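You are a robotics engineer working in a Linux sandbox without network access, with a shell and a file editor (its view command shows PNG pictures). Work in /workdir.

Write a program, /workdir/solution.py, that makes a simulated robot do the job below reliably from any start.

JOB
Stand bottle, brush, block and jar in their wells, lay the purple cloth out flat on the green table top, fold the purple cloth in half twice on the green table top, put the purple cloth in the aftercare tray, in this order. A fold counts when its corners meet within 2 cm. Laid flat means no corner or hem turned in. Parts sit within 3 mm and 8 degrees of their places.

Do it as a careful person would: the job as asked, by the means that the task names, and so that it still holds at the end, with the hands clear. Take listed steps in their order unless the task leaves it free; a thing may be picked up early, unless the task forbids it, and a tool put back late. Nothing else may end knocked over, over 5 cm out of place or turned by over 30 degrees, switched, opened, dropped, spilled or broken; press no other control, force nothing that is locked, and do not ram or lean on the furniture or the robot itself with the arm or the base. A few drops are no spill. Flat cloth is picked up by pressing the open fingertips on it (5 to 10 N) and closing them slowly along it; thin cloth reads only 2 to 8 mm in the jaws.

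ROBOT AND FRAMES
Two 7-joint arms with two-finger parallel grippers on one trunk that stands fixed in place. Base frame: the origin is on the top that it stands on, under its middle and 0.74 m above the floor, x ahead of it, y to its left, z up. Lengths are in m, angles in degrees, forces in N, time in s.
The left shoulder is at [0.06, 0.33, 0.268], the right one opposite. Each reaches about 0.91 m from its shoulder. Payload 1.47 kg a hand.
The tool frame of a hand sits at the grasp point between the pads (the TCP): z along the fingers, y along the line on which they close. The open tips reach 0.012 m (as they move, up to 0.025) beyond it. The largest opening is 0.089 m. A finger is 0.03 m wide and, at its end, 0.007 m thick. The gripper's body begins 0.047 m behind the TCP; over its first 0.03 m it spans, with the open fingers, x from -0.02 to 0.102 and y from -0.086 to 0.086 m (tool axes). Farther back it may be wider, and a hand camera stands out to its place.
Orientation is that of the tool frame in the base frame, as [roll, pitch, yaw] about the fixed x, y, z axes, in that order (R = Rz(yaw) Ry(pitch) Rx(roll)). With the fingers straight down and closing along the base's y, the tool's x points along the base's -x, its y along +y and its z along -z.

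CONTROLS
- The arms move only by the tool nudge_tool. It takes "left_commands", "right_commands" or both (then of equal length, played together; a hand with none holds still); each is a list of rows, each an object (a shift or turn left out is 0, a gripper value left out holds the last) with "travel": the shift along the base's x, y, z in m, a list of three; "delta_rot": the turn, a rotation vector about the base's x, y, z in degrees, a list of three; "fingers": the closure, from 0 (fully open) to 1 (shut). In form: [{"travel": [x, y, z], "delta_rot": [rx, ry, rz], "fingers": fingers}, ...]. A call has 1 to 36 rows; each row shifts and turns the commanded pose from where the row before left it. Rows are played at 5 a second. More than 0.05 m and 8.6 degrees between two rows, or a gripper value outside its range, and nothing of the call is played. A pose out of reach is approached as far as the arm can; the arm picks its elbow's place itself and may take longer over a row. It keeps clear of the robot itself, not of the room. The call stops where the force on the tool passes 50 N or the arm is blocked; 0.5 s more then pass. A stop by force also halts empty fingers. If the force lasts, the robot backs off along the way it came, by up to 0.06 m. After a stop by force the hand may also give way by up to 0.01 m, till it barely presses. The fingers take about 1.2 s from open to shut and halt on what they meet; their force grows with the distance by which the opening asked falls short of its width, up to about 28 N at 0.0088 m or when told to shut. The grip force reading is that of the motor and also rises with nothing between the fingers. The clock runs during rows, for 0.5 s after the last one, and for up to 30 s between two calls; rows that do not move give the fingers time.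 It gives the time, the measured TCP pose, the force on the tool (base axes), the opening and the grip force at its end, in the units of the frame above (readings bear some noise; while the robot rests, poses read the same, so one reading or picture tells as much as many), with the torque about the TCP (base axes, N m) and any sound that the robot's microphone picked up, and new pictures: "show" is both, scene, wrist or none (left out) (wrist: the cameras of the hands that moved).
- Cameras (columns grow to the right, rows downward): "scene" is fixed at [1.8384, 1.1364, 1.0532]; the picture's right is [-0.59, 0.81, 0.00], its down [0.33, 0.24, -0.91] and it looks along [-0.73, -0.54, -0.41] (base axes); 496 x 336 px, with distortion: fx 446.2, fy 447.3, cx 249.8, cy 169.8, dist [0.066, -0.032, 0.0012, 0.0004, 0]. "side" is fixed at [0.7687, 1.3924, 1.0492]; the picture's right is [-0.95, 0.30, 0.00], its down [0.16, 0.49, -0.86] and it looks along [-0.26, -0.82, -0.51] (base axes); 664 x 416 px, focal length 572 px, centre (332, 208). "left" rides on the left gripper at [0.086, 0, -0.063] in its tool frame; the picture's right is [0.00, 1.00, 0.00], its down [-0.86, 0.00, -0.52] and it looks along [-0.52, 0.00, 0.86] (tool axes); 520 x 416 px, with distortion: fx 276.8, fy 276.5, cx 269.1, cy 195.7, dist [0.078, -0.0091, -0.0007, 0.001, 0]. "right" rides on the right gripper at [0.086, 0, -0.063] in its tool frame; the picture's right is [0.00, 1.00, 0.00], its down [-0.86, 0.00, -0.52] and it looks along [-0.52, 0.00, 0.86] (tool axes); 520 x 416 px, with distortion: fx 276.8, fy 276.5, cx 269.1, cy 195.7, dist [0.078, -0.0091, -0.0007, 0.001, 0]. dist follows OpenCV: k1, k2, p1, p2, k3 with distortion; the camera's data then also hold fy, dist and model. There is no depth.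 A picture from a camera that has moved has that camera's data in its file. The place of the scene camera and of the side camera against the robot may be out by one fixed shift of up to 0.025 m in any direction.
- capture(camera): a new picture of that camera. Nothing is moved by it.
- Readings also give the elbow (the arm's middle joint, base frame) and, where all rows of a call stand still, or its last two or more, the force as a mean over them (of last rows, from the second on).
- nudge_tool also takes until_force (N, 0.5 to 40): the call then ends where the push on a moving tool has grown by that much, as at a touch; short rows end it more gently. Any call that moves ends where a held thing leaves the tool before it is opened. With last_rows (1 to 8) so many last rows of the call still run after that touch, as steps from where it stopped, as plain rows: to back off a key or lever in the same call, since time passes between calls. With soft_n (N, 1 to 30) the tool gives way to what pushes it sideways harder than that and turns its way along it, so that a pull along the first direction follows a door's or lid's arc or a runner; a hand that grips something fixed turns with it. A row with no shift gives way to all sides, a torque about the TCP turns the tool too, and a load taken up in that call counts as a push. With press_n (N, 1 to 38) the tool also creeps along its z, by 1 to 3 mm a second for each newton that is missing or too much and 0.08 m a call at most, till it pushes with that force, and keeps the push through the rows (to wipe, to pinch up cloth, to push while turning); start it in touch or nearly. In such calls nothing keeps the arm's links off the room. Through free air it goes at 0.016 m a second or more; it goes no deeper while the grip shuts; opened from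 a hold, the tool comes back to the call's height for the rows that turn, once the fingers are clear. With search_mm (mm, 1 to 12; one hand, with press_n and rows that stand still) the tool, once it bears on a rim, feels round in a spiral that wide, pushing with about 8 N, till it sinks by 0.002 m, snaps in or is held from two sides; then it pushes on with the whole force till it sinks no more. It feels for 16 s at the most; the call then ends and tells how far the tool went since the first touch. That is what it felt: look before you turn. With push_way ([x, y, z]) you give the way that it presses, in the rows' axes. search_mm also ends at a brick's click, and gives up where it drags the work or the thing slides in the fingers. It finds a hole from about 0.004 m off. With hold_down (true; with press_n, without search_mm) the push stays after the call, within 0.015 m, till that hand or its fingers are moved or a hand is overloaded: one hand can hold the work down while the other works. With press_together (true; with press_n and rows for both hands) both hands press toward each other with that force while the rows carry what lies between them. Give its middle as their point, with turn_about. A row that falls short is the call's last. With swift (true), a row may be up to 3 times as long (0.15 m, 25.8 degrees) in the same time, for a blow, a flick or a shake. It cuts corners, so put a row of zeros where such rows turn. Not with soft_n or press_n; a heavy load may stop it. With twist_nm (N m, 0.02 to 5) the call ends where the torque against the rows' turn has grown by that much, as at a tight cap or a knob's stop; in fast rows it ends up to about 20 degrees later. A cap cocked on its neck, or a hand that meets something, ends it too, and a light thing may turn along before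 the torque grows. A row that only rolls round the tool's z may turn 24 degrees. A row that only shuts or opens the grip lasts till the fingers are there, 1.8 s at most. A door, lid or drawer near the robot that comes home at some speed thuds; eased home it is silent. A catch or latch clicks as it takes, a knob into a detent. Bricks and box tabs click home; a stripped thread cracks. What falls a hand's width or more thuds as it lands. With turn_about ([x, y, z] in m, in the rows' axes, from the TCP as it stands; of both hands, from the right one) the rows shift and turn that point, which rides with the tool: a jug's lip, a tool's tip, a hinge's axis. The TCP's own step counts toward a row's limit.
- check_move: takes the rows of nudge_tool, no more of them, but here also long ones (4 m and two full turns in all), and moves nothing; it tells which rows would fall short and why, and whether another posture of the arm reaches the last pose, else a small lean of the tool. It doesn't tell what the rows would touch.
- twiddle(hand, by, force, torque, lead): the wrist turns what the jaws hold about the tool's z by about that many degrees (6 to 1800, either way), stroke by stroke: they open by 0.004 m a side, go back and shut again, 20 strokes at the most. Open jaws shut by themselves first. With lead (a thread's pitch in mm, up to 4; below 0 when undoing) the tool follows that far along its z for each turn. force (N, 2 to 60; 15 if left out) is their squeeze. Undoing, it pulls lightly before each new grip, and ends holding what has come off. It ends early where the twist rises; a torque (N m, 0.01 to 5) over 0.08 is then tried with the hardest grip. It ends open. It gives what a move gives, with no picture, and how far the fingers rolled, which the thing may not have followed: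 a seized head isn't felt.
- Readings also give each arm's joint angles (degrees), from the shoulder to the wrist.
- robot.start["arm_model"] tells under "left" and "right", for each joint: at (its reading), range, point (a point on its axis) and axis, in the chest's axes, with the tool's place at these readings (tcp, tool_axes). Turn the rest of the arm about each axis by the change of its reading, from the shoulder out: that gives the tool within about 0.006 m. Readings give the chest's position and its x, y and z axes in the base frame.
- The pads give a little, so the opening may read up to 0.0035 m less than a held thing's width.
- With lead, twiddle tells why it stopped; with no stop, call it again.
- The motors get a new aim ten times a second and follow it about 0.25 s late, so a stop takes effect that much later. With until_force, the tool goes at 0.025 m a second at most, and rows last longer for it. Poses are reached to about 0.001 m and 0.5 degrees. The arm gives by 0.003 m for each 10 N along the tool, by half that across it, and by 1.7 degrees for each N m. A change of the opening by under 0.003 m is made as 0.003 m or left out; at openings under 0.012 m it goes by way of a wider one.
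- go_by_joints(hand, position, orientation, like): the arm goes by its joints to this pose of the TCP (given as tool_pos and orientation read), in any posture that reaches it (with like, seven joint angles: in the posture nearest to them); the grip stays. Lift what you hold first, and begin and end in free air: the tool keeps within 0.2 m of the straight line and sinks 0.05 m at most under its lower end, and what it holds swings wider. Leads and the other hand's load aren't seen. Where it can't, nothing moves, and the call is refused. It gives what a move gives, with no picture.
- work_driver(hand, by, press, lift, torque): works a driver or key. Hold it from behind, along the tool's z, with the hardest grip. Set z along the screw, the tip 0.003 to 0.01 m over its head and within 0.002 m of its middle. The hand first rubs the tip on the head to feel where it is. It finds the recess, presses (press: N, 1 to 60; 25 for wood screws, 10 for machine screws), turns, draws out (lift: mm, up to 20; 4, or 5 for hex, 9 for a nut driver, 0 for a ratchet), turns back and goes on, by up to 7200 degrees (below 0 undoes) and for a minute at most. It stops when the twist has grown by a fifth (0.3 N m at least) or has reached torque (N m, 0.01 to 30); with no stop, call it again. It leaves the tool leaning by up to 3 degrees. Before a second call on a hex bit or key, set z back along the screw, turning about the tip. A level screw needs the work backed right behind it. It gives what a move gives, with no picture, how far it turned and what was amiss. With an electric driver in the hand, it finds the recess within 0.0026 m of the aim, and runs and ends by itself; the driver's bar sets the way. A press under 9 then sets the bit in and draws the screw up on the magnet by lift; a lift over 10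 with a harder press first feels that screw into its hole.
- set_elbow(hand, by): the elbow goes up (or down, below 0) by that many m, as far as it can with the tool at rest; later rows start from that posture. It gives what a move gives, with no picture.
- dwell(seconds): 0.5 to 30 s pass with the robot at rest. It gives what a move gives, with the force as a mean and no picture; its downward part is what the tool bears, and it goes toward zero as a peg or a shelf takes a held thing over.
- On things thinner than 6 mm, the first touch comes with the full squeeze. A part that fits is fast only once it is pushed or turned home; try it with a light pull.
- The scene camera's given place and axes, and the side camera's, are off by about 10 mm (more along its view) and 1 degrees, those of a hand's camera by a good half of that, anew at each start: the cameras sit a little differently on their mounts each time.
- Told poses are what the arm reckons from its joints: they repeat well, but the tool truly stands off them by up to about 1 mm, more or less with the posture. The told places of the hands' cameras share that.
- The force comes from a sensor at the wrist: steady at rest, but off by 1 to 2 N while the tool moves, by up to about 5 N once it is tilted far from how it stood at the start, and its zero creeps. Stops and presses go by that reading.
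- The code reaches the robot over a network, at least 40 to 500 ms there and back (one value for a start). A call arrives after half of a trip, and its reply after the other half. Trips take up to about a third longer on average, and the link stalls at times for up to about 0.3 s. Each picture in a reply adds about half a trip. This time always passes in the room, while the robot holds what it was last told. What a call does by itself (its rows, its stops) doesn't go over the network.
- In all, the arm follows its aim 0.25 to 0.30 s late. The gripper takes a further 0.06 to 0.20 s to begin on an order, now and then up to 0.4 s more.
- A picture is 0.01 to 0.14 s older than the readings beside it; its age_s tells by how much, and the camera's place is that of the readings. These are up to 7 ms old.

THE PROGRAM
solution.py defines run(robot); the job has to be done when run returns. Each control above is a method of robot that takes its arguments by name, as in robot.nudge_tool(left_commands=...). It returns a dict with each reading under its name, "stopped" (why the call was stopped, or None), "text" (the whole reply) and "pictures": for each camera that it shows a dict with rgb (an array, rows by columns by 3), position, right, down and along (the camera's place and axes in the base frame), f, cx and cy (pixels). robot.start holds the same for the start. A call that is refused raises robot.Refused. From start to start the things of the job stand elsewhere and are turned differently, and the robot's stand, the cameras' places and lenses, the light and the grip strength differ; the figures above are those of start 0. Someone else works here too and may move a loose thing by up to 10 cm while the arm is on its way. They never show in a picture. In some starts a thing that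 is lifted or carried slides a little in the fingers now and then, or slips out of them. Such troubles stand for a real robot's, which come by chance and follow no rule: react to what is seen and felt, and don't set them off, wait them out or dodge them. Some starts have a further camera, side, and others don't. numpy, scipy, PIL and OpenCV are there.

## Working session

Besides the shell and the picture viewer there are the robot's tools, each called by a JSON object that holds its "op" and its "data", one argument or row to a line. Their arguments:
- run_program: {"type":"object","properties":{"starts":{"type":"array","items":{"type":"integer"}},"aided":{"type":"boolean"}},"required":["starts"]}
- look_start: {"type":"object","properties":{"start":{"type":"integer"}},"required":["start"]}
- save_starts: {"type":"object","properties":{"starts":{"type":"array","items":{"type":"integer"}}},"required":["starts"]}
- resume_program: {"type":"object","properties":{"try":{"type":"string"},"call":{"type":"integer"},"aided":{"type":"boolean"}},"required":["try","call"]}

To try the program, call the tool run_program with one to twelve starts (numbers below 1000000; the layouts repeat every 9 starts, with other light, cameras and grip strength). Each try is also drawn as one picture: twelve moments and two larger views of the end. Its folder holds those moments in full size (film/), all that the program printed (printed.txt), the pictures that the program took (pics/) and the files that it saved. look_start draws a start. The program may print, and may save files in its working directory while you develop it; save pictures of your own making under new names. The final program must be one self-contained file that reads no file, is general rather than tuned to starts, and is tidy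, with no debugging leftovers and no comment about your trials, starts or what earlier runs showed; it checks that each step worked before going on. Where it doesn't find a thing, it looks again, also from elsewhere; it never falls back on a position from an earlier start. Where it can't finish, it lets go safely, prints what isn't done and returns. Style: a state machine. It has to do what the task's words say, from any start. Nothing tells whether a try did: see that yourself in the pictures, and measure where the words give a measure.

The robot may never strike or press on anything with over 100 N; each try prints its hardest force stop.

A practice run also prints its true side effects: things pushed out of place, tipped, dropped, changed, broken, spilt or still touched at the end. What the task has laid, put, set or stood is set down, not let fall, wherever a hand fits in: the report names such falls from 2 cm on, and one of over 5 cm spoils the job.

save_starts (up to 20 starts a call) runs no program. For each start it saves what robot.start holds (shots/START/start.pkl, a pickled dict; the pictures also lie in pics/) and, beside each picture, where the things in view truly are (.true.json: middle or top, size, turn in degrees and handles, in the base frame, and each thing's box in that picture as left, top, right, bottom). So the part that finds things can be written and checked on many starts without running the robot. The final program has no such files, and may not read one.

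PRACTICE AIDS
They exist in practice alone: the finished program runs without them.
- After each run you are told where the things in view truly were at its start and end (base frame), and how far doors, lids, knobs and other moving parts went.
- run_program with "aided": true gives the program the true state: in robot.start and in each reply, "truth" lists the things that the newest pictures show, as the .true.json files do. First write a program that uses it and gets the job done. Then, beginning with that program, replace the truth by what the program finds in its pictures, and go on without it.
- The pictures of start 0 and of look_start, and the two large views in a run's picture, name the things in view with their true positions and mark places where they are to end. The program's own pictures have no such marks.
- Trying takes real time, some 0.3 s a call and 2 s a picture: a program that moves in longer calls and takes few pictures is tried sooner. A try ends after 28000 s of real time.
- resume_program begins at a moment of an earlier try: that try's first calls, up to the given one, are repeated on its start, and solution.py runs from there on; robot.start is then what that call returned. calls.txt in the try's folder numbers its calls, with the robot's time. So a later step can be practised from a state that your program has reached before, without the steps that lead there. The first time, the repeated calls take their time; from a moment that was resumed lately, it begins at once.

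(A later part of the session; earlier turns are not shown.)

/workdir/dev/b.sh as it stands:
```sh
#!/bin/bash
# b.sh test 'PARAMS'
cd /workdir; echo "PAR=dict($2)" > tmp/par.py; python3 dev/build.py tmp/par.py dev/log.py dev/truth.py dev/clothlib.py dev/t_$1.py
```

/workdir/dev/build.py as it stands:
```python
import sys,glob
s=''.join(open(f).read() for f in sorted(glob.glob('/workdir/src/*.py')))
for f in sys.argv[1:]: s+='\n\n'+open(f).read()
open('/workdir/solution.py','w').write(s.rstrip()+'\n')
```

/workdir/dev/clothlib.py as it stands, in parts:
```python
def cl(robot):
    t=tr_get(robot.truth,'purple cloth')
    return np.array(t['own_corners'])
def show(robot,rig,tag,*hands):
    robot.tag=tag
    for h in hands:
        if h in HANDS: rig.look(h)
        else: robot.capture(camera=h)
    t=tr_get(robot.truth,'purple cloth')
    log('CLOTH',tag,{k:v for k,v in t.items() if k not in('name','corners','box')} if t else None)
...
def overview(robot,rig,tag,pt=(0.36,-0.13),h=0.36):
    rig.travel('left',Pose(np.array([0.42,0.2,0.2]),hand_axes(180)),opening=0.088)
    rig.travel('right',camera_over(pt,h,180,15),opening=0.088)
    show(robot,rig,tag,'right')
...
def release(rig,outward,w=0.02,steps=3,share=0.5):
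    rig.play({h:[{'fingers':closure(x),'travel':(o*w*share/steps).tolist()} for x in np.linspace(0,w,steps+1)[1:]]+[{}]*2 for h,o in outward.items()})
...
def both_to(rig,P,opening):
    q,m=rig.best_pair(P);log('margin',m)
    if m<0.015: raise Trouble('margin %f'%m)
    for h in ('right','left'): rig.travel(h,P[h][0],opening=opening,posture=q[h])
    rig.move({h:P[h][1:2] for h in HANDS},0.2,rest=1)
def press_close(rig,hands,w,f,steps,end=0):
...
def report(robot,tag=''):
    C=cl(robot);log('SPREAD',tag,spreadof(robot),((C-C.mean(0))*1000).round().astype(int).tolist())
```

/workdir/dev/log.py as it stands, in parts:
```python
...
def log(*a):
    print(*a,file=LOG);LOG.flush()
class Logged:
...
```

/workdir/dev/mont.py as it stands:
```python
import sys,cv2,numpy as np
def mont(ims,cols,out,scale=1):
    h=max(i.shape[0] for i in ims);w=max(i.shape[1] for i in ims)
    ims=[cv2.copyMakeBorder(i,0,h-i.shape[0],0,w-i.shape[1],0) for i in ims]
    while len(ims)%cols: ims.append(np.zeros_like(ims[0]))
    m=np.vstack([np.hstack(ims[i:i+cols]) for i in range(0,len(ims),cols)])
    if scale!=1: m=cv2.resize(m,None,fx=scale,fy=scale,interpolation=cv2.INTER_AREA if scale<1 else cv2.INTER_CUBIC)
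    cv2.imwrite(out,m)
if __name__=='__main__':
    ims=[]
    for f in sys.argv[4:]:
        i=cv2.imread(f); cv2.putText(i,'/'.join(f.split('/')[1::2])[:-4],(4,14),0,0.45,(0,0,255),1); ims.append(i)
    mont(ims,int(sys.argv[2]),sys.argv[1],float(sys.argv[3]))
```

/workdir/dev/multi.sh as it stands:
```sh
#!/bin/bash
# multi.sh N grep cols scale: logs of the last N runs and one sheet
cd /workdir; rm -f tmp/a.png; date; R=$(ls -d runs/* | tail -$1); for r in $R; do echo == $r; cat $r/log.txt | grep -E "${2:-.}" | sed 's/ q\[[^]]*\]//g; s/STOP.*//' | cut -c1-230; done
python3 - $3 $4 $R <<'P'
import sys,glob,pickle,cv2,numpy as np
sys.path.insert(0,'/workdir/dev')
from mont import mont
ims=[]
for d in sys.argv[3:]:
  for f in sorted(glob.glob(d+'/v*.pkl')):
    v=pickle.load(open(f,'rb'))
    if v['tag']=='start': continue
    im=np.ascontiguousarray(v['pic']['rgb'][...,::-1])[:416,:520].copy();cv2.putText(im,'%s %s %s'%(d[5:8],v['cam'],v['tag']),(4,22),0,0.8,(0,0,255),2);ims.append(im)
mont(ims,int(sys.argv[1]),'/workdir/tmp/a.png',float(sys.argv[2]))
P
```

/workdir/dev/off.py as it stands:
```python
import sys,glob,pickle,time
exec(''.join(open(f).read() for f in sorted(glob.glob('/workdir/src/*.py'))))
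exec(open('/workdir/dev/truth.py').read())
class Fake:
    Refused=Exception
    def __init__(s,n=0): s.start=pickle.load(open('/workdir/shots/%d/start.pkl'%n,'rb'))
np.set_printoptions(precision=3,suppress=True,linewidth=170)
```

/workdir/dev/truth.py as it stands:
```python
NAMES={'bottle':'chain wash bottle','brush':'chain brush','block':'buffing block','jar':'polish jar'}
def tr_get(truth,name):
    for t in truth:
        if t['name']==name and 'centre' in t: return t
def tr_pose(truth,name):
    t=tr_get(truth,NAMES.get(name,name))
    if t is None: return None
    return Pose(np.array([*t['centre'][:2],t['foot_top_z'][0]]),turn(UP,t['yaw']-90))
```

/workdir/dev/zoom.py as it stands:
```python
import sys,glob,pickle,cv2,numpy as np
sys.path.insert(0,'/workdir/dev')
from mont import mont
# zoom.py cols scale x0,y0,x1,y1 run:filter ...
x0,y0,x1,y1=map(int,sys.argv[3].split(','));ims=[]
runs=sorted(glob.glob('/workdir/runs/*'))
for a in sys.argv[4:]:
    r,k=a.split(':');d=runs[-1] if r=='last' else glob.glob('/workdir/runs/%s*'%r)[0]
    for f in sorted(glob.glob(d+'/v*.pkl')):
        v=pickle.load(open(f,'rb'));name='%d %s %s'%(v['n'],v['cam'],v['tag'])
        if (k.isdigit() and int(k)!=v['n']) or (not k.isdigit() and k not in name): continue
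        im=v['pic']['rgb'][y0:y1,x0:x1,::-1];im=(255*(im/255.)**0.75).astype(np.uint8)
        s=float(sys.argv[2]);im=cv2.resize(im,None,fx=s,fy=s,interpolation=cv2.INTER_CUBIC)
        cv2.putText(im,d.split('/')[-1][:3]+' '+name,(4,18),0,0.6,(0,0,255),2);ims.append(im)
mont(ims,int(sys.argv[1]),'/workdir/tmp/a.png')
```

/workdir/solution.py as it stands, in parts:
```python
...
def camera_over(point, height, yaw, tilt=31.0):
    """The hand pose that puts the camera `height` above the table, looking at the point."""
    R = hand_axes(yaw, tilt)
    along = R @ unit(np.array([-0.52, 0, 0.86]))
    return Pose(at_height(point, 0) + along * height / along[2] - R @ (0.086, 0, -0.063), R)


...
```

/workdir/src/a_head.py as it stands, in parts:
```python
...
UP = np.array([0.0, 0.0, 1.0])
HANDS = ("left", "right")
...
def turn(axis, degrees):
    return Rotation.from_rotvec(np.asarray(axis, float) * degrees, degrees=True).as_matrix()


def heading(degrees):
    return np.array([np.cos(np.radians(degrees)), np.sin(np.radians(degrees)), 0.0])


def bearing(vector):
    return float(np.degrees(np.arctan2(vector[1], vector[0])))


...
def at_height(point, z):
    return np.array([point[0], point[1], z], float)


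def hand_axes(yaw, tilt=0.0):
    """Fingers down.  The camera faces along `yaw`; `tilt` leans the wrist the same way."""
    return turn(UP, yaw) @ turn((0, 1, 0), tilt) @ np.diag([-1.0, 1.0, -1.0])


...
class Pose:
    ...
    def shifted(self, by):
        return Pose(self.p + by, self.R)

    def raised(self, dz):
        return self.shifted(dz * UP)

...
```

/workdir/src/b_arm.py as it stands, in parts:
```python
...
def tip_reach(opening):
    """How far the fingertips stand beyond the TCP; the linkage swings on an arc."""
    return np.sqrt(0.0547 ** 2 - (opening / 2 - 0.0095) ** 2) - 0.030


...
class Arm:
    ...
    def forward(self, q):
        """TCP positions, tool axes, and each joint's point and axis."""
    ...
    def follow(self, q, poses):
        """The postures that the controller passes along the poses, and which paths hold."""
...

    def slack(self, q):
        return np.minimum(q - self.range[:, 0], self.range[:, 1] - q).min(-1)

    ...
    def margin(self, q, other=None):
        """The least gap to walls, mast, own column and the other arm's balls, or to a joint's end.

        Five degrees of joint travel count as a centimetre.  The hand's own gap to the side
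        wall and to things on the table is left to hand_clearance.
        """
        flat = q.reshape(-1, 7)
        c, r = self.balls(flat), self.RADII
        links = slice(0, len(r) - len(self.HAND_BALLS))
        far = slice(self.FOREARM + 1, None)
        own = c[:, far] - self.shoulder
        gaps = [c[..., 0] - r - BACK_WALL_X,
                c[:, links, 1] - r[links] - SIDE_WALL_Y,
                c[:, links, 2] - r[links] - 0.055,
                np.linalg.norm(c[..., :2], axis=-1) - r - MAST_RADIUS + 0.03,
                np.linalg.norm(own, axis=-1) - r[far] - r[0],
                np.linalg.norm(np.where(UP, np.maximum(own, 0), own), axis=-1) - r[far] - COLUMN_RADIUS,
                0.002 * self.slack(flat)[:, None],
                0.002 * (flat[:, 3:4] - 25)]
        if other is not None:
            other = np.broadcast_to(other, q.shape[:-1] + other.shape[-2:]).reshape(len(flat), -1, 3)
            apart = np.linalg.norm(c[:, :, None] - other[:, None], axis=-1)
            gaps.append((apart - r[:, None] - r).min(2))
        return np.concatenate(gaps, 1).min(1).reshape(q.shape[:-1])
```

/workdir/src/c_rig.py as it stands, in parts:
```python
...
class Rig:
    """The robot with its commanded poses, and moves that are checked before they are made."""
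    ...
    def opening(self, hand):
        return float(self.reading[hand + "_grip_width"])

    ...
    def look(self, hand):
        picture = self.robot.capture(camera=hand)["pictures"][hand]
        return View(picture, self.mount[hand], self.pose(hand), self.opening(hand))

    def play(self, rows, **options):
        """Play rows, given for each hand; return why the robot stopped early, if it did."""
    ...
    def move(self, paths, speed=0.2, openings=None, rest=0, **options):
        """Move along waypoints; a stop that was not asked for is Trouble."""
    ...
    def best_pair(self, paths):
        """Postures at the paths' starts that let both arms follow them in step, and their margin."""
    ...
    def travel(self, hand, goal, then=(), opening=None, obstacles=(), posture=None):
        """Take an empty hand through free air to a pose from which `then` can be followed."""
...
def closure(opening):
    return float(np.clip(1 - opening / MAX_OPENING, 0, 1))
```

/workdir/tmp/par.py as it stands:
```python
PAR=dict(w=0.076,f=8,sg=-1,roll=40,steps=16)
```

```bash
cd /workdir && cat > dev/t_e1.py <<'E'
def run(robot):
    robot=Logged(robot);rig=Rig(robot)
    show(robot,rig,'start','right')
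    C=cl(robot);w=0.036;X=np.array([1.,0,0]);Y=np.array([0,1.,0])
    NR,FR,FL,NL=[at_height(c,0) for c in C]
    n=(NR+NL)/2;f=(FR+FL)/2;s=np.linalg.norm(f-n)-0.026;b=bearing(f-n);m=(n+f)/2
    xc=0.54+PAR['over']-(s+0.026)/2;y=PAR.get('y',-0.03)
    best=None
    for near in HANDS:
      for yn in (0,180):
        for yf in (0,180):
            def B(c,b=0,r=0):
                out={}
                for h,k,yaw in ((near,-1,yn),(HANDS[1-HANDS.index(near)],1,yf)):
                    R=turn(heading(b),-r)@hand_axes(b+yaw)
                    out[h]=Pose(np.array(c,float)+k*s/2*heading(b)-R[:,2]*0.0255,R)
                return out
            r=PAR.get('roll',0)
            way=[B(m+0.15*UP,b),B(m+0.012*UP,b),B(m+0.15*UP,b),B((xc,y-0.19,0.14),0,r/2),B((xc,y-0.16,0.10),0,r),B((xc,y-0.06,0.03),0,r),B((xc,y-0.005,0.015),0,r),B((xc,y,0.005),0,r)]
            P={h:[p[h] for p in way] for h in HANDS}
            q,mm=rig.best_pair(P);log(near,yn,yf,mm)
            if best is None or mm>best[0]: best=(mm,P)
    P=best[1]
    both_to(rig,P,w)
    press_close(rig,HANDS,w,7,8)
    rig.move({h:P[h][2:4] for h in HANDS},0.1,rest=2)
    rig.move({h:P[h][4:] for h in HANDS},0.1,rest=2)
    release(rig,{h:Y for h in HANDS},0.03)
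    rig.move({h:[rig.aim[h].shifted(0.05*UP+0.02*Y)] for h in HANDS},0.06,rest=2)
    show(robot,rig,'away','left','right')
    rig.move({h:[rig.aim[h].raised(0.1)] for h in HANDS},0.2)
    rig.travel('left',Pose(np.array([0.42,0.25,0.2]),hand_axes(180)),opening=0.088)
    rig.travel('right',Pose(np.array([0.56,-0.21,0.04]),hand_axes(90,-25)),opening=0.088)
    show(robot,rig,'edge','right')
    overview(robot,rig,'flat',(0.42,-0.1),0.3)
E
dev/b.sh e1 "over=0.016,roll=25"
```

```text
(no output)
```

{"op": "resume_program", "data": {
  "try": "019_start0",
  "call": 133,
  "aided": true
}}

```text
start 0: the program ran to its end; ended at 313 s after 21 calls; force stops 0; side effects: none; picture: runs/047_start0/film.png
truly, at the start (base frame, m): aftercare tray middle [0.339, -0.394, 0.014], turned 86.0 degrees; chain wash bottle middle [0.187, -0.213, 0.04], turned 103.0 degrees; chain brush middle [0.267, -0.153, 0.038], turned 98.0 degrees; buffing block middle [0.357, -0.254, 0.03], turned 100.0 degrees; polish jar middle [0.466, -0.193, 0.021], turned 91.0 degrees; purple cloth middle [0.341, 0.232, 0.013], its own corners [[0.457, 0.168, 0.001], [0.467, 0.328, 0.003], [0.196, 0.3, 0.001], [0.206, 0.143, 0.007]], 62% lying open; green table top top [0.185, -0.072, 0.0], turned -90.0 degrees; aftercare tray top [0.371, -0.396, 0.004], turned -94.0 degrees; wooden tray middle [0.228, 0.145, 0.009], turned 85.0 degrees
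truly, at the end (base frame, m): aftercare tray middle [0.338, -0.395, 0.014], turned 85.0 degrees; chain wash bottle middle [0.241, -0.455, 0.044], turned 57.0 degrees; chain brush middle [0.245, -0.412, 0.042], turned 78.0 degrees; buffing block middle [0.247, -0.375, 0.034], turned 86.0 degrees; polish jar middle [0.252, -0.327, 0.025], turned 91.0 degrees; purple cloth middle [0.421, -0.088, 0.003], its own corners [[0.283, -0.151, 0.013], [0.557, -0.155, 0.004], [0.559, -0.154, -0.005], [0.286, -0.129, 0.001]], 51% lying open; green table top top [0.185, -0.072, 0.0], turned -90.0 degrees; aftercare tray top [0.37, -0.398, 0.004], turned -95.0 degrees; wooden tray middle [0.228, 0.145, 0.009], turned 85.0 degrees; battery pack middle [0.27, 0.468, 0.025], turned 90.0 degrees; red lead middle [0.385, 0.538, 0.003]; yellow lead middle [0.465, 0.538, 0.003]; lens stand middle [0.269, 0.57, 0.055], turned 90.0 degrees
```

```bash
cd /workdir && dev/multi.sh 1 "GRIP|SPREAD|margin|^left|^right|CLOTH flat" 4 0.8; tail -1 runs/047*/calls.txt
```

```text
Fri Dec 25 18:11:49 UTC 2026
== runs/047_start0
left 0 0 0.04619845868808727
left 0 180 0.05070373739261243
left 180 0 0.007012931302621192
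left 180 180 0.0559550466027566
right 0 0 0.02959339653033891
right 0 180 0.02959339653033891
right 180 0 0.00701293044723543
right 180 180 0.029690076028468754
margin 0.0559550466027566
GRIP [(0.0028, 5.8), (0.0028, 5.1)]
CLOTH flat {'centre': [0.421, -0.088, 0.003], 'top_z': 0.018, 'own_corners': [[0.283, -0.151, 0.013], [0.557, -0.155, 0.004], [0.559, -0.154, -0.005], [0.286, -0.129, 0.001]], 'lies_open': 0.51}
154 312.7 s capture
```

View /workdir/tmp/a.png

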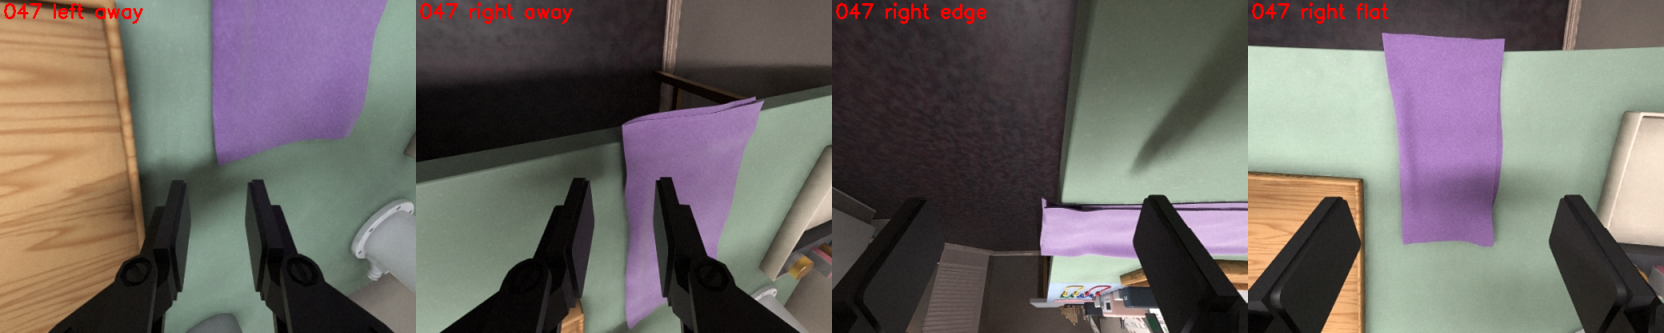

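```bash
cd /workdir && cat > dev/t_e2.py <<'E'
def run(robot):
    robot=Logged(robot);rig=Rig(robot)
    show(robot,rig,'start','right')
    C=cl(robot);X=np.array([1.,0,0]);Y=np.array([0,1.,0]);L=PAR.get('L',13);w=PAR.get('w',0.06);r0=PAR.get('r0',28)
    xe=(C[1][0]+C[2][0])/2;yh=(C[1][1]+C[2][1])/2;xn=C[0][0]
    ys={'right':yh+0.016,'left':yh+0.121}
    def B(x,z,r,w,dy=0):
        # x,z: middle of the outer fingertip's inner edge
        out={}
        for h,yaw in (('right',90),('left',270)):
            R=turn(Y,r)@hand_axes(yaw,-L)
            o=R[:,1]*np.sign(R[0,1])
            out[h]=Pose(np.array([x,ys[h]+dy,z])-R[:,2]*(tip_reach(w)+0.0015)-o*w/2,R)
        return out
    d=PAR.get('d',0.015);s,c=np.sin(np.radians(r0)),np.cos(np.radians(r0));x0=xe-d*s-PAR.get('push',0.002);z0=-0.002-d*c
    scoop=[B(x0+0.02,0.15,r0/2,w),B(x0+0.016,0.02,r0,w),B(x0+0.016,z0,r0,w),B(x0,z0,r0,w),B(x0-0.002,z0+0.013,r0,w),B(x0-0.010,z0+0.021,r0,w)]
    shut=[B(x0-0.010,z0+0.021,r0,x) for x in np.linspace(w,0.003,7)[1:]]
    xg=x0-0.010;back=xe-xg-0.003+0.0;xc=(xe+xn)/2;Rr=xg-xc
    arc=[B(xc+Rr*np.cos(np.radians(a)),0.006+0.9*Rr*np.sin(np.radians(a)),r0-(r0+PAR.get('r1',12))*min(1,a/120),0.003) for a in (20,45,70,90,110,135,160)]+[B(xn+PAR.get('short',0.016),0.010,-PAR.get('r1',12),0.003)]
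    P={h:[p[h] for p in scoop+shut+arc] for h in HANDS}
    both_to(rig,P,w)
    rig.move({h:P[h][2:4] for h in HANDS},0.05,rest=1)
    show(robot,rig,'touch','left','right')
    rig.move({h:P[h][4:6] for h in HANDS},0.03,rest=1)
    show(robot,rig,'lifted','left','right')
    rows=rig.rows({h:P[h][6:12] for h in HANDS},0.1)
    for h in HANDS:
        for row,x in zip(rows[h],np.linspace(w,0,7)[1:]): row['fingers']=closure(x)
        rows[h]+=[{}]*2
    rig.play(rows);log('GRIP',[rig.opening(h) for h in HANDS])
    rig.move({h:P[h][12:16] for h in HANDS},0.1,rest=1);log('GRIP',[rig.opening(h) for h in HANDS])
    show(robot,rig,'up','left','right')
    rig.move({h:P[h][16:] for h in HANDS},0.1,rest=1);log('GRIP',[rig.opening(h) for h in HANDS])
    show(robot,rig,'down','left','right');report(robot,'held')
    rig.move({h:[rig.aim[h].shifted(-0.005*X)] for h in HANDS},0.01,openings={h:0.016 for h in HANDS},rest=2)
    rig.move({h:[rig.aim[h].shifted(-0.02*X+0.003*UP),rig.aim[h].shifted(-0.03*X+0.04*UP)] for h in HANDS},0.04,rest=2)
    show(robot,rig,'away','left','right')
    report(robot,PAR)
E
dev/b.sh e2 "d=0.015"
```

```text
(no output)
```

{"op": "resume_program", "data": {
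  "try": "047_start0",
  "call": 154,
  "aided": true
}}

```text
start 0: the program crashed; ended at 347 s after 19 calls; force stops 0; side effects: none; picture: runs/048_start0/film.png
truly, at the start (base frame, m): aftercare tray middle [0.339, -0.394, 0.014], turned 86.0 degrees; chain wash bottle middle [0.187, -0.213, 0.04], turned 103.0 degrees; chain brush middle [0.267, -0.153, 0.038], turned 98.0 degrees; buffing block middle [0.357, -0.254, 0.03], turned 100.0 degrees; polish jar middle [0.466, -0.193, 0.021], turned 91.0 degrees; purple cloth middle [0.341, 0.232, 0.013], its own corners [[0.457, 0.168, 0.001], [0.467, 0.328, 0.003], [0.196, 0.3, 0.001], [0.206, 0.143, 0.007]], 62% lying open; green table top top [0.185, -0.072, 0.0], turned -90.0 degrees; aftercare tray top [0.371, -0.396, 0.004], turned -94.0 degrees; wooden tray middle [0.228, 0.145, 0.009], turned 85.0 degrees
truly, at the end (base frame, m): aftercare tray middle [0.338, -0.395, 0.014], turned 85.0 degrees; chain wash bottle middle [0.241, -0.455, 0.044], turned 57.0 degrees; chain brush middle [0.245, -0.412, 0.042], turned 78.0 degrees; buffing block middle [0.247, -0.375, 0.034], turned 86.0 degrees; polish jar middle [0.252, -0.327, 0.025], turned 91.0 degrees; purple cloth middle [0.346, -0.09, 0.005], its own corners [[0.291, -0.16, 0.003], [0.267, -0.154, 0.001], [0.274, -0.153, 0.006], [0.292, -0.156, 0.001]], 28% lying open; green table top top [0.185, -0.072, 0.0], turned -90.0 degrees; aftercare tray top [0.37, -0.398, 0.004], turned -95.0 degrees; wooden tray middle [0.228, 0.145, 0.009], turned 85.0 degrees
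Traceback (most recent call last):
  File "solution.py", line 830, in run
    rig.move({h:[rig.aim[h].shifted(-0.02*X+0.003*UP),rig.aim[h].shifted(-0.03*X+0.04*UP)] for h in HANDS},0.04,rest=2)
    ~~~~~~~~^^^^^^^^^^^^^^^^^^^^^^^^^^^^^^^^^^^^^^^^^^^^^^^^^^^^^^^^^^^^^^^^^^^^^^^^^^^^^^^^^^^^^^^^^^^^^^^^^^^^^^^^^^^
  File "solution.py", line 353, in move
    raise Trouble(stop)
<run_path>.Trouble: stopped in row 11 (right hand): the arm was blocked (forearm on something outside); the commanded pose is now the measured one
```

```bash
cd /workdir && dev/multi.sh 1 "GRIP|SPREAD|margin" 4 0.8; python3 dev/zoom.py 4 1.25 100,60,440,300 last:left last:"right t" last:"right l" last:"right u" last:"right d" last:"right a"
```

```text
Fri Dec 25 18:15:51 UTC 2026
== runs/048_start0
margin 0.02341092136708943
GRIP [0.0028, 0.0028]
GRIP [0.0028, 0.0028]
GRIP [0.0028, 0.0032]
SPREAD held 0.0354 [[-2, -5, -16], [1, 4, 18], [3, 3, 13], [-1, -2, -16]]
```

View /workdir/tmp/a.png

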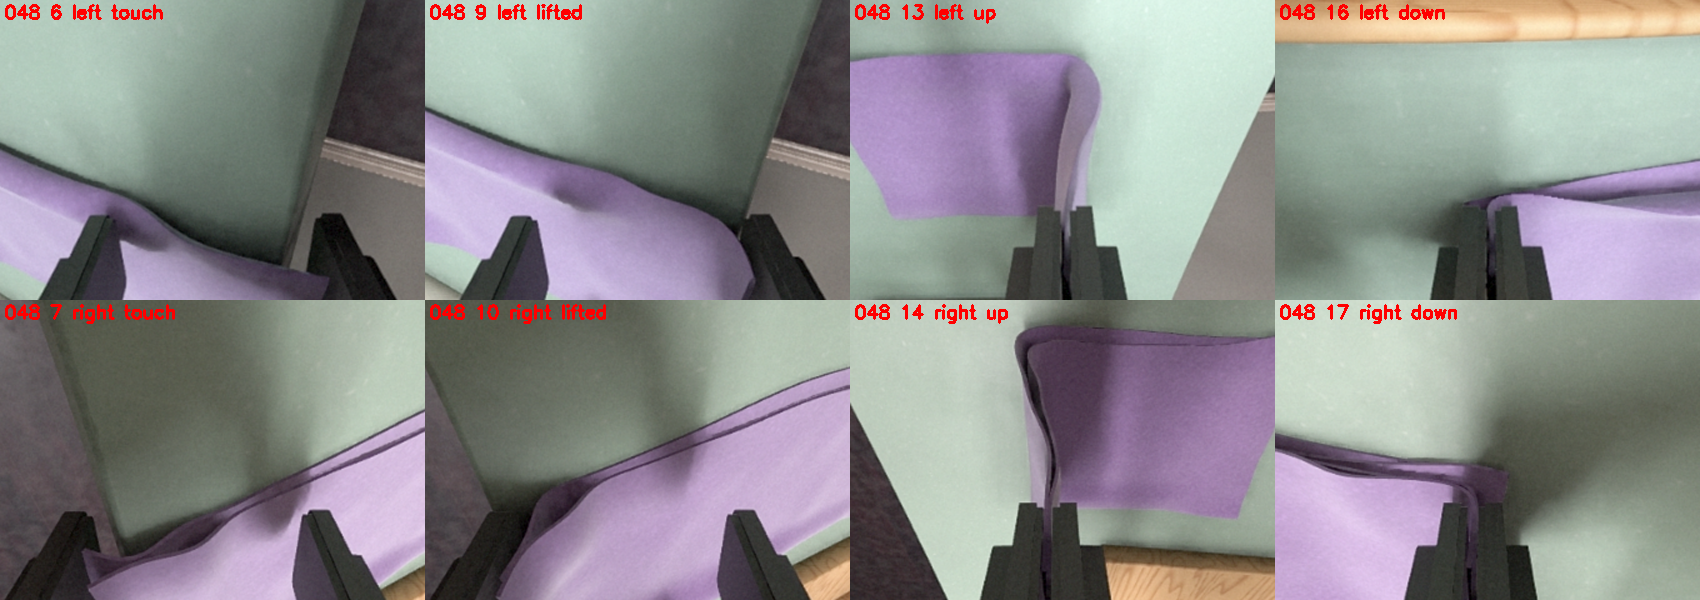

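```bash
cd /workdir && grep -E "CLOTH (start|lifted|up)" runs/048_start0/log.txt | cut -c1-250; grep nudge runs/048_start0/log.txt | tail -3 | cut -c1-330; ls runs/048_start0/film | head -20; python3 - <<'E'
import cv2,glob
f=sorted(glob.glob('/workdir/runs/048_start0/film/*'))
im=cv2.imread('/workdir/runs/048_start0/film.png');print(im.shape)
cv2.imwrite('/workdir/tmp/a.png',im[-im.shape[0]*2//5:])
E
```

```text
CLOTH start {'centre': [0.421, -0.088, 0.003], 'top_z': 0.018, 'own_corners': [[0.283, -0.151, 0.013], [0.557, -0.155, 0.004], [0.559, -0.154, -0.005], [0.286, -0.129, 0.001]], 'lies_open': 0.51}
CLOTH lifted {'centre': [0.42, -0.088, 0.004], 'top_z': 0.027, 'own_corners': [[0.283, -0.151, 0.013], [0.549, -0.153, 0.027], [0.547, -0.153, 0.023], [0.286, -0.129, 0.001]], 'lies_open': 0.5}
CLOTH up {'centre': [0.39, -0.09, 0.035], 'top_z': 0.137, 'own_corners': [[0.288, -0.157, 0.002], [0.418, -0.152, 0.137], [0.419, -0.153, 0.133], [0.289, -0.153, 0.001]], 'lies_open': 0.29}
  #15 338s nudge  l p[0.2926, -0.0277, 0.034] F[-0.1, -0.3, 0.8] w0.0028 q[45, 10, 6, 150, -37, 3, 176] r p[0.2937, -0.1425, 0.0358] F[-1.6, 0.8, 9.0] w0.0032 q[33, -7, 22, 169, 79, 0, 66]  
  #18 342s nudge  l p[0.2876, -0.0275, 0.0339] F[-0.3, -0.1, 0.0] w0.0156 q[60, 9, -6, 151, -29, 2, 171] r p[0.288, -0.1442, 0.0337] F[-0.1, 0.0, 0.0] w0.0156 q[34, -7, 22, 169, 82, 0, 63]  
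  #19 347s nudge  l p[0.2582, -0.0278, 0.0694] F[-0.3, 0.1, 0.0] w0.0156 q[70, 0, -11, 155, -23, 10, 170] r p[0.2587, -0.1329, 0.0687] F[0.0, -0.2, -0.1] w0.0156 q[55, -28, -24, 180, -35, 11, 154] STOP stopped in row 11 (right hand): the arm was blocked (forearm on something outside) 
00_259s.png
01_273s.png
02_273s.png
03_290s.png
04_290s.png
05_307s.png
06_307s.png
07_325s.png
08_325s.png
09_347s.png
10_347s.png
11_347s.png
(1000, 1280, 3)
```

View /workdir/tmp/a.png

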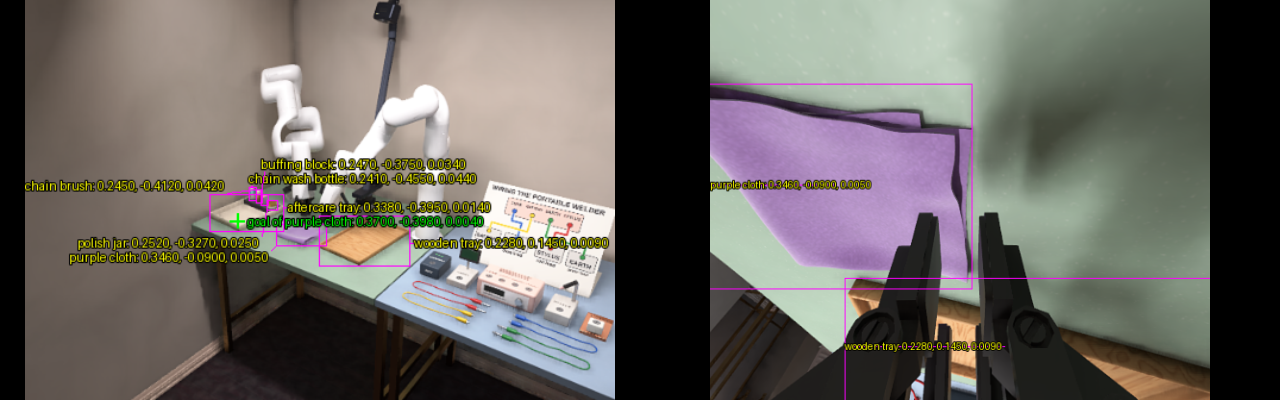

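```bash
cd /workdir && cat > tmp/r3.py <<'E'
exec(open('/workdir/dev/off.py').read())
import re
rig=Rig(Fake(0))
def smin(h,q):
    a=rig.arms[h];p,R,points,axes=a.forward(np.array(q,float))
    J=np.concatenate([np.cross(axes,p[:,None]-points),0.3*axes],2)
    return np.linalg.svd(J,compute_uv=False)[:,-1]
print(smin('right',[[33,-7,22,169,79,0,66],[34,-7,22,169,82,0,63]]),smin('left',[[45,10,6,150,-37,3,176],[60,9,-6,151,-29,2,171],[70,0,-11,155,-23,10,170]]))
for h in HANDS:
    Q=[]
    for f in glob.glob('/workdir/runs/0*/log.txt'):
        Q+=[eval(m) for m in re.findall(r' %s p\[[^]]*\] F\[[^]]*\] w[0-9.]* q(\[[^]]*\])'%h[0],open(f).read())]
    print(h,len(Q),np.percentile(smin(h,Q),[0,1,5,10,25,50,90]))
E
python3 tmp/r3.py
```

```text
[0.015 0.014] [0.028 0.028 0.041]
left 492 [0.028 0.041 0.078 0.084 0.096 0.107 0.124]
right 335 [0.014 0.052 0.063 0.069 0.082 0.104 0.124]
```

```bash
cd /workdir && python3 - <<'E'
s=open('src/b_arm.py').read()
s=s.replace('''    def slack(self, q):''','''    def agility(self, q):
        """The Jacobian's least singular value; near zero the joints must race to follow."""
        p, _, points, axes = self.forward(q)
        J = np.concatenate([np.cross(axes, p[:, None] - points), 0.3 * axes], 2)
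        return np.sqrt(np.abs(np.linalg.eigvalsh(J.transpose(0, 2, 1) @ J)[:, 0]))

    def slack(self, q):''')
s=s.replace('''                0.002 * (flat[:, 3:4] - 25)]''','''                0.002 * (flat[:, 3:4] - 25),
                0.7 * (self.agility(flat)[:, None] - 0.015)]''')
open('src/b_arm.py','w').write(s)
E
cat > dev/t_s1.py <<'E'
def run(robot):
    robot=Logged(robot);rig=Rig(robot)
    robot.tag='survey'
    for h in HANDS: rig.look(h)
    V={'left':[((0.33,0.17),0.42,0,31),((0.33,0.2),0.33,-90,20),((0.36,0.2),0.30,180,5)],
       'right':[((0.33,-0.2),0.42,0,31),((0.32,-0.24),0.33,90,25),((0.30,-0.28),0.30,180,-5),((0.28,-0.32),0.25,250,-10)]}
    for h in HANDS:
        for pt,z,yaw,tilt in V[h]:
            rig.travel(h,camera_over(pt,z,yaw,tilt));rig.look(h)
E
dev/b.sh s1 ""
```

```text
(no output)
```

{"op": "run_program", "data": {
  "starts": [1,2,3,4,5,6,7,8,9],
  "aided": true
}}

```text
start 1: the program ran to its end; ended at 47 s after 22 calls; force stops 0; side effects: none; picture: runs/049_start1/film.png
truly, at the start (base frame, m): aftercare tray middle [0.288, -0.376, 0.014], turned 89.0 degrees; chain wash bottle middle [0.164, -0.109, 0.04], turned 126.0 degrees; chain brush middle [0.238, -0.128, 0.038], turned 94.0 degrees; buffing block middle [0.415, -0.167, 0.03], turned 61.0 degrees; polish jar middle [0.486, -0.286, 0.021], turned 66.0 degrees; purple cloth middle [0.341, 0.232, 0.012], its own corners [[0.458, 0.135, 0.026], [0.464, 0.327, 0.003], [0.195, 0.302, 0.001], [0.205, 0.142, 0.007]], 63% lying open; green table top top [0.185, -0.072, 0.0], turned -90.0 degrees; aftercare tray top [0.32, -0.376, 0.004], turned -91.0 degrees; wooden tray middle [0.299, 0.153, 0.009], turned 81.0 degrees
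truly, at the end (base frame, m): aftercare tray middle [0.288, -0.376, 0.014], turned 89.0 degrees; chain wash bottle middle [0.164, -0.109, 0.04], turned 126.0 degrees; chain brush middle [0.238, -0.128, 0.038], turned 94.0 degrees; buffing block middle [0.415, -0.167, 0.03], turned 61.0 degrees; polish jar middle [0.486, -0.286, 0.021], turned 66.0 degrees; purple cloth middle [0.341, 0.232, 0.012], its own corners [[0.458, 0.135, 0.026], [0.464, 0.327, 0.003], [0.195, 0.302, 0.001], [0.205, 0.142, 0.007]], 63% lying open; green table top top [0.185, -0.072, 0.0], turned -90.0 degrees; aftercare tray top [0.32, -0.376, 0.004], turned -91.0 degrees; wooden tray middle [0.299, 0.153, 0.009], turned 81.0 degrees; battery pack middle [0.27, 0.468, 0.025], turned 90.0 degrees; red lead middle [0.385, 0.538, 0.003]; yellow lead middle [0.465, 0.538, 0.003]

start 2: the program ran to its end; ended at 47 s after 22 calls; force stops 0; side effects: none; picture: runs/049_start2/film.png
truly, at the start (base frame, m): aftercare tray middle [0.357, -0.382, 0.014], turned 88.0 degrees; chain wash bottle middle [0.359, -0.16, 0.04], turned 76.0 degrees; chain brush middle [0.26, -0.176, 0.038], turned 77.0 degrees; buffing block middle [0.353, -0.112, 0.03], turned 113.0 degrees; polish jar middle [0.442, -0.112, 0.021], turned 86.0 degrees; purple cloth middle [0.341, 0.232, 0.013], its own corners [[0.453, 0.169, 0.001], [0.467, 0.329, 0.003], [0.196, 0.301, 0.001], [0.205, 0.143, 0.007]], 61% lying open; green table top top [0.185, -0.073, 0.0], turned -90.0 degrees; aftercare tray top [0.389, -0.383, 0.004], turned -92.0 degrees; wooden tray middle [0.245, 0.144, 0.009], turned 82.0 degrees
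truly, at the end (base frame, m): aftercare tray middle [0.357, -0.382, 0.014], turned 88.0 degrees; chain wash bottle middle [0.359, -0.16, 0.04], turned 76.0 degrees; chain brush middle [0.26, -0.176, 0.038], turned 77.0 degrees; buffing block middle [0.353, -0.112, 0.03], turned 113.0 degrees; polish jar middle [0.442, -0.112, 0.021], turned 86.0 degrees; purple cloth middle [0.341, 0.232, 0.013], its own corners [[0.453, 0.169, 0.001], [0.467, 0.329, 0.003], [0.196, 0.301, 0.001], [0.205, 0.143, 0.007]], 61% lying open; green table top top [0.185, -0.073, 0.0], turned -90.0 degrees; aftercare tray top [0.389, -0.383, 0.004], turned -92.0 degrees; wooden tray middle [0.245, 0.144, 0.009], turned 82.0 degrees; battery pack middle [0.27, 0.468, 0.025], turned 90.0 degrees; red lead middle [0.385, 0.538, 0.003]; yellow lead middle [0.465, 0.538, 0.003]

start 3: the program crashed; ended at 28 s after 13 calls; force stops 0; side effects: none; picture: runs/049_start3/film.png
truly, at the start (base frame, m): aftercare tray middle [0.369, -0.384, 0.014], turned 89.0 degrees; chain wash bottle middle [0.346, -0.156, 0.04], turned 124.0 degrees; chain brush middle [0.2, -0.131, 0.038], turned 78.0 degrees; buffing block middle [0.333, -0.235, 0.03], turned 71.0 degrees; polish jar middle [0.481, -0.157, 0.021], turned 67.0 degrees; purple cloth middle [0.341, 0.231, 0.015], its own corners [[0.459, 0.182, 0.006], [0.465, 0.319, 0.023], [0.198, 0.301, 0.006], [0.205, 0.143, 0.007]], 60% lying open; green table top top [0.185, -0.073, 0.0], turned -90.0 degrees; aftercare tray top [0.401, -0.384, 0.004], turned -91.0 degrees; wooden tray middle [0.303, 0.222, 0.009], turned 91.0 degrees
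truly, at the end (base frame, m): aftercare tray middle [0.369, -0.384, 0.014], turned 89.0 degrees; chain wash bottle middle [0.346, -0.156, 0.04], turned 124.0 degrees; chain brush middle [0.2, -0.131, 0.038], turned 78.0 degrees; buffing block middle [0.333, -0.235, 0.03], turned 71.0 degrees; polish jar middle [0.481, -0.157, 0.021], turned 67.0 degrees; purple cloth middle [0.341, 0.231, 0.015], its own corners [[0.459, 0.182, 0.006], [0.465, 0.319, 0.023], [0.198, 0.301, 0.006], [0.205, 0.143, 0.007]], 60% lying open; green table top top [0.185, -0.073, 0.0], turned -90.0 degrees; aftercare tray top [0.401, -0.384, 0.004], turned -91.0 degrees; wooden tray middle [0.303, 0.222, 0.009], turned 91.0 degrees; battery pack middle [0.27, 0.468, 0.025], turned 90.0 degrees; red lead middle [0.385, 0.538, 0.003]; yellow lead middle [0.465, 0.538, 0.003]
Traceback (most recent call last):
  File "solution.py", line 810, in run
    rig.travel(h,camera_over(pt,z,yaw,tilt));rig.look(h)
    ~~~~~~~~~~^^^^^^^^^^^^^^^^^^^^^^^^^^^^^^
  File "solution.py", line 431, in travel
    self.swing(hand, high[1], posture)
    ~~~~~~~~~~^^^^^^^^^^^^^^^^^^^^^^^^
  File "solution.py", line 454, in swing
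    self.by_joints(hand, goal if q is posture else Pose(p[0], R[0]), q)
    ~~~~~~~~~~~~~~^^^^^^^^^^^^^^^^^^^^^^^^^^^^^^^^^^^^^^^^^^^^^^^^^^^^^
  File "solution.py", line 466, in by_joints
    raise Trouble(self.reading["stopped"])
<run_path>.Trouble: stopped (right hand): the arm was blocked (forearm on something outside); the commanded pose is now the measured one

start 4: the program ran to its end; ended at 50 s after 23 calls; force stops 0; side effects: none; picture: runs/049_start4/film.png
truly, at the start (base frame, m): aftercare tray middle [0.339, -0.39, 0.014], turned 84.0 degrees; chain wash bottle middle [0.207, -0.148, 0.04], turned 53.0 degrees; chain brush middle [0.245, -0.201, 0.038], turned 113.0 degrees; buffing block middle [0.321, -0.172, 0.03], turned 81.0 degrees; polish jar middle [0.432, -0.148, 0.021], turned 116.0 degrees; purple cloth middle [0.341, 0.232, 0.013], its own corners [[0.452, 0.19, 0.009], [0.468, 0.327, 0.003], [0.196, 0.3, 0.001], [0.204, 0.144, 0.007]], 61% lying open; green table top top [0.185, -0.072, 0.0], turned -90.0 degrees; aftercare tray top [0.371, -0.393, 0.004], turned -96.0 degrees; wooden tray middle [0.271, 0.138, 0.009], turned 94.0 degrees
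truly, at the end (base frame, m): aftercare tray middle [0.339, -0.39, 0.014], turned 84.0 degrees; chain wash bottle middle [0.207, -0.148, 0.04], turned 53.0 degrees; chain brush middle [0.245, -0.201, 0.038], turned 113.0 degrees; buffing block middle [0.321, -0.172, 0.03], turned 81.0 degrees; polish jar middle [0.432, -0.148, 0.021], turned 116.0 degrees; purple cloth middle [0.341, 0.232, 0.013], its own corners [[0.452, 0.19, 0.009], [0.468, 0.327, 0.003], [0.196, 0.3, 0.001], [0.204, 0.144, 0.007]], 61% lying open; green table top top [0.185, -0.072, 0.0], turned -90.0 degrees; aftercare tray top [0.371, -0.393, 0.004], turned -96.0 degrees; wooden tray middle [0.271, 0.138, 0.009], turned 94.0 degrees; battery pack middle [0.27, 0.468, 0.025], turned 90.0 degrees; red lead middle [0.385, 0.538, 0.003]; yellow lead middle [0.465, 0.538, 0.003]

start 5: the program ran to its end; ended at 50 s after 23 calls; force stops 0; side effects: none; picture: runs/049_start5/film.png
truly, at the start (base frame, m): aftercare tray middle [0.379, -0.384, 0.014], turned 90.0 degrees; chain wash bottle middle [0.257, -0.12, 0.04], turned 106.0 degrees; chain brush middle [0.313, -0.132, 0.038], turned 110.0 degrees; buffing block middle [0.405, -0.221, 0.03], turned 89.0 degrees; polish jar middle [0.464, -0.135, 0.021], turned 109.0 degrees; purple cloth middle [0.341, 0.23, 0.014], its own corners [[0.463, 0.172, 0.006], [0.462, 0.318, 0.006], [0.196, 0.299, 0.008], [0.204, 0.143, 0.007]], 60% lying open; green table top top [0.185, -0.072, 0.0], turned -90.0 degrees; aftercare tray top [0.411, -0.384, 0.004], turned -90.0 degrees; wooden tray middle [0.338, 0.216, 0.009], turned 93.0 degrees
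truly, at the end (base frame, m): aftercare tray middle [0.379, -0.384, 0.014], turned 90.0 degrees; chain wash bottle middle [0.257, -0.12, 0.04], turned 106.0 degrees; chain brush middle [0.313, -0.132, 0.038], turned 110.0 degrees; buffing block middle [0.405, -0.221, 0.03], turned 89.0 degrees; polish jar middle [0.464, -0.135, 0.021], turned 109.0 degrees; purple cloth middle [0.341, 0.23, 0.014], its own corners [[0.463, 0.172, 0.006], [0.462, 0.318, 0.006], [0.196, 0.299, 0.008], [0.204, 0.143, 0.007]], 60% lying open; green table top top [0.185, -0.072, 0.0], turned -90.0 degrees; aftercare tray top [0.411, -0.384, 0.004], turned -90.0 degrees; wooden tray middle [0.338, 0.216, 0.009], turned 93.0 degrees; battery pack middle [0.27, 0.468, 0.025], turned 90.0 degrees; red lead middle [0.385, 0.538, 0.003]; yellow lead middle [0.465, 0.538, 0.003]

start 6: the program ran to its end; ended at 58 s after 24 calls; force stops 0; side effects: none; picture: runs/049_start6/film.png
truly, at the start (base frame, m): aftercare tray middle [0.378, -0.396, 0.014], turned 88.0 degrees; chain wash bottle middle [0.306, -0.148, 0.04], turned 52.0 degrees; chain brush middle [0.245, -0.127, 0.038], turned 65.0 degrees; buffing block middle [0.349, -0.235, 0.03], turned 117.0 degrees; polish jar middle [0.416, -0.135, 0.021], turned 98.0 degrees; purple cloth middle [0.341, 0.235, 0.011], its own corners [[0.455, 0.157, 0.001], [0.467, 0.328, 0.003], [0.196, 0.299, 0.001], [0.208, 0.145, 0.006]], 61% lying open; green table top top [0.185, -0.072, 0.0], turned -90.0 degrees; aftercare tray top [0.41, -0.398, 0.004], turned -92.0 degrees; wooden tray middle [0.277, 0.115, 0.009], turned 70.0 degrees
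truly, at the end (base frame, m): aftercare tray middle [0.378, -0.396, 0.014], turned 88.0 degrees; chain wash bottle middle [0.306, -0.148, 0.04], turned 52.0 degrees; chain brush middle [0.245, -0.127, 0.038], turned 65.0 degrees; buffing block middle [0.349, -0.235, 0.03], turned 117.0 degrees; polish jar middle [0.416, -0.135, 0.021], turned 98.0 degrees; purple cloth middle [0.341, 0.235, 0.011], its own corners [[0.455, 0.157, 0.001], [0.467, 0.328, 0.003], [0.196, 0.299, 0.001], [0.208, 0.145, 0.006]], 61% lying open; green table top top [0.185, -0.072, 0.0], turned -90.0 degrees; aftercare tray top [0.41, -0.398, 0.004], turned -92.0 degrees; wooden tray middle [0.277, 0.115, 0.009], turned 70.0 degrees; battery pack middle [0.27, 0.468, 0.025], turned 90.0 degrees; red lead middle [0.385, 0.538, 0.003]; yellow lead middle [0.465, 0.538, 0.003]

start 7: the program ran to its end; ended at 48 s after 22 calls; force stops 0; side effects: none; picture: runs/049_start7/film.png
truly, at the start (base frame, m): aftercare tray middle [0.372, -0.402, 0.014], turned 93.0 degrees; chain wash bottle middle [0.273, -0.257, 0.04], turned 66.0 degrees; chain brush middle [0.23, -0.166, 0.038], turned 57.0 degrees; buffing block middle [0.356, -0.131, 0.03], turned 54.0 degrees; polish jar middle [0.493, -0.118, 0.021], turned 116.0 degrees; purple cloth middle [0.341, 0.233, 0.011], its own corners [[0.443, 0.186, 0.003], [0.467, 0.327, 0.003], [0.196, 0.299, 0.001], [0.204, 0.145, 0.007]], 61% lying open; green table top top [0.185, -0.073, 0.0], turned -90.0 degrees; aftercare tray top [0.404, -0.4, 0.004], turned -87.0 degrees; wooden tray middle [0.262, 0.129, 0.009], turned 84.0 degrees
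truly, at the end (base frame, m): aftercare tray middle [0.372, -0.402, 0.014], turned 93.0 degrees; chain wash bottle middle [0.273, -0.257, 0.04], turned 66.0 degrees; chain brush middle [0.23, -0.166, 0.038], turned 57.0 degrees; buffing block middle [0.356, -0.131, 0.03], turned 54.0 degrees; polish jar middle [0.493, -0.118, 0.021], turned 116.0 degrees; purple cloth middle [0.341, 0.233, 0.011], its own corners [[0.443, 0.186, 0.003], [0.467, 0.327, 0.003], [0.196, 0.299, 0.001], [0.204, 0.145, 0.007]], 61% lying open; green table top top [0.185, -0.073, 0.0], turned -90.0 degrees; aftercare tray top [0.404, -0.4, 0.004], turned -87.0 degrees; wooden tray middle [0.262, 0.129, 0.009], turned 84.0 degrees; battery pack middle [0.27, 0.468, 0.025], turned 90.0 degrees; red lead middle [0.385, 0.538, 0.003]; yellow lead middle [0.465, 0.538, 0.003]

start 8: the program ran to its end; ended at 44 s after 22 calls; force stops 0; side effects: none; picture: runs/049_start8/film.png
truly, at the start (base frame, m): aftercare tray middle [0.301, -0.399, 0.014], turned 85.0 degrees; chain wash bottle middle [0.176, -0.23, 0.04], turned 62.0 degrees; chain brush middle [0.257, -0.221, 0.038], turned 96.0 degrees; buffing block middle [0.328, -0.251, 0.03], turned 90.0 degrees; polish jar middle [0.472, -0.19, 0.021], turned 129.0 degrees; purple cloth middle [0.341, 0.238, 0.01], its own corners [[0.447, 0.18, 0.001], [0.468, 0.328, 0.003], [0.196, 0.3, 0.001], [0.207, 0.143, 0.007]], 61% lying open; green table top top [0.185, -0.073, 0.0], turned -90.0 degrees; aftercare tray top [0.333, -0.401, 0.004], turned -95.0 degrees; wooden tray middle [0.272, 0.119, 0.009], turned 103.0 degrees
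truly, at the end (base frame, m): aftercare tray middle [0.301, -0.399, 0.014], turned 85.0 degrees; chain wash bottle middle [0.176, -0.23, 0.04], turned 62.0 degrees; chain brush middle [0.257, -0.221, 0.038], turned 96.0 degrees; buffing block middle [0.328, -0.251, 0.03], turned 90.0 degrees; polish jar middle [0.472, -0.19, 0.021], turned 129.0 degrees; purple cloth middle [0.341, 0.238, 0.01], its own corners [[0.447, 0.18, 0.001], [0.468, 0.328, 0.003], [0.196, 0.3, 0.001], [0.207, 0.143, 0.007]], 61% lying open; green table top top [0.185, -0.073, 0.0], turned -90.0 degrees; aftercare tray top [0.333, -0.401, 0.004], turned -95.0 degrees; wooden tray middle [0.272, 0.119, 0.009], turned 103.0 degrees; battery pack middle [0.27, 0.468, 0.025], turned 90.0 degrees; red lead middle [0.385, 0.538, 0.003]; yellow lead middle [0.465, 0.538, 0.003]

start 9: the program ran to its end; ended at 52 s after 24 calls; force stops 0; side effects: none; picture: runs/049_start9/film.png
truly, at the start (base frame, m): aftercare tray middle [0.339, -0.394, 0.014], turned 86.0 degrees; chain wash bottle middle [0.187, -0.213, 0.04], turned 103.0 degrees; chain brush middle [0.267, -0.153, 0.038], turned 98.0 degrees; buffing block middle [0.357, -0.254, 0.03], turned 100.0 degrees; polish jar middle [0.466, -0.193, 0.021], turned 91.0 degrees; purple cloth middle [0.341, 0.232, 0.013], its own corners [[0.457, 0.168, 0.001], [0.467, 0.328, 0.003], [0.196, 0.3, 0.001], [0.206, 0.143, 0.007]], 62% lying open; green table top top [0.185, -0.072, 0.0], turned -90.0 degrees; aftercare tray top [0.371, -0.396, 0.004], turned -94.0 degrees; wooden tray middle [0.228, 0.145, 0.009], turned 85.0 degrees
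truly, at the end (base frame, m): aftercare tray middle [0.339, -0.394, 0.014], turned 86.0 degrees; chain wash bottle middle [0.187, -0.213, 0.04], turned 103.0 degrees; chain brush middle [0.267, -0.153, 0.038], turned 98.0 degrees; buffing block middle [0.357, -0.254, 0.03], turned 100.0 degrees; polish jar middle [0.466, -0.193, 0.021], turned 91.0 degrees; purple cloth middle [0.341, 0.232, 0.013], its own corners [[0.457, 0.168, 0.001], [0.467, 0.328, 0.003], [0.196, 0.3, 0.001], [0.206, 0.143, 0.007]], 62% lying open; green table top top [0.185, -0.072, 0.0], turned -90.0 degrees; aftercare tray top [0.371, -0.396, 0.004], turned -94.0 degrees; wooden tray middle [0.228, 0.145, 0.009], turned 85.0 degrees; battery pack middle [0.27, 0.468, 0.025], turned 90.0 degrees; red lead middle [0.385, 0.538, 0.003]; yellow lead middle [0.465, 0.538, 0.003]
```

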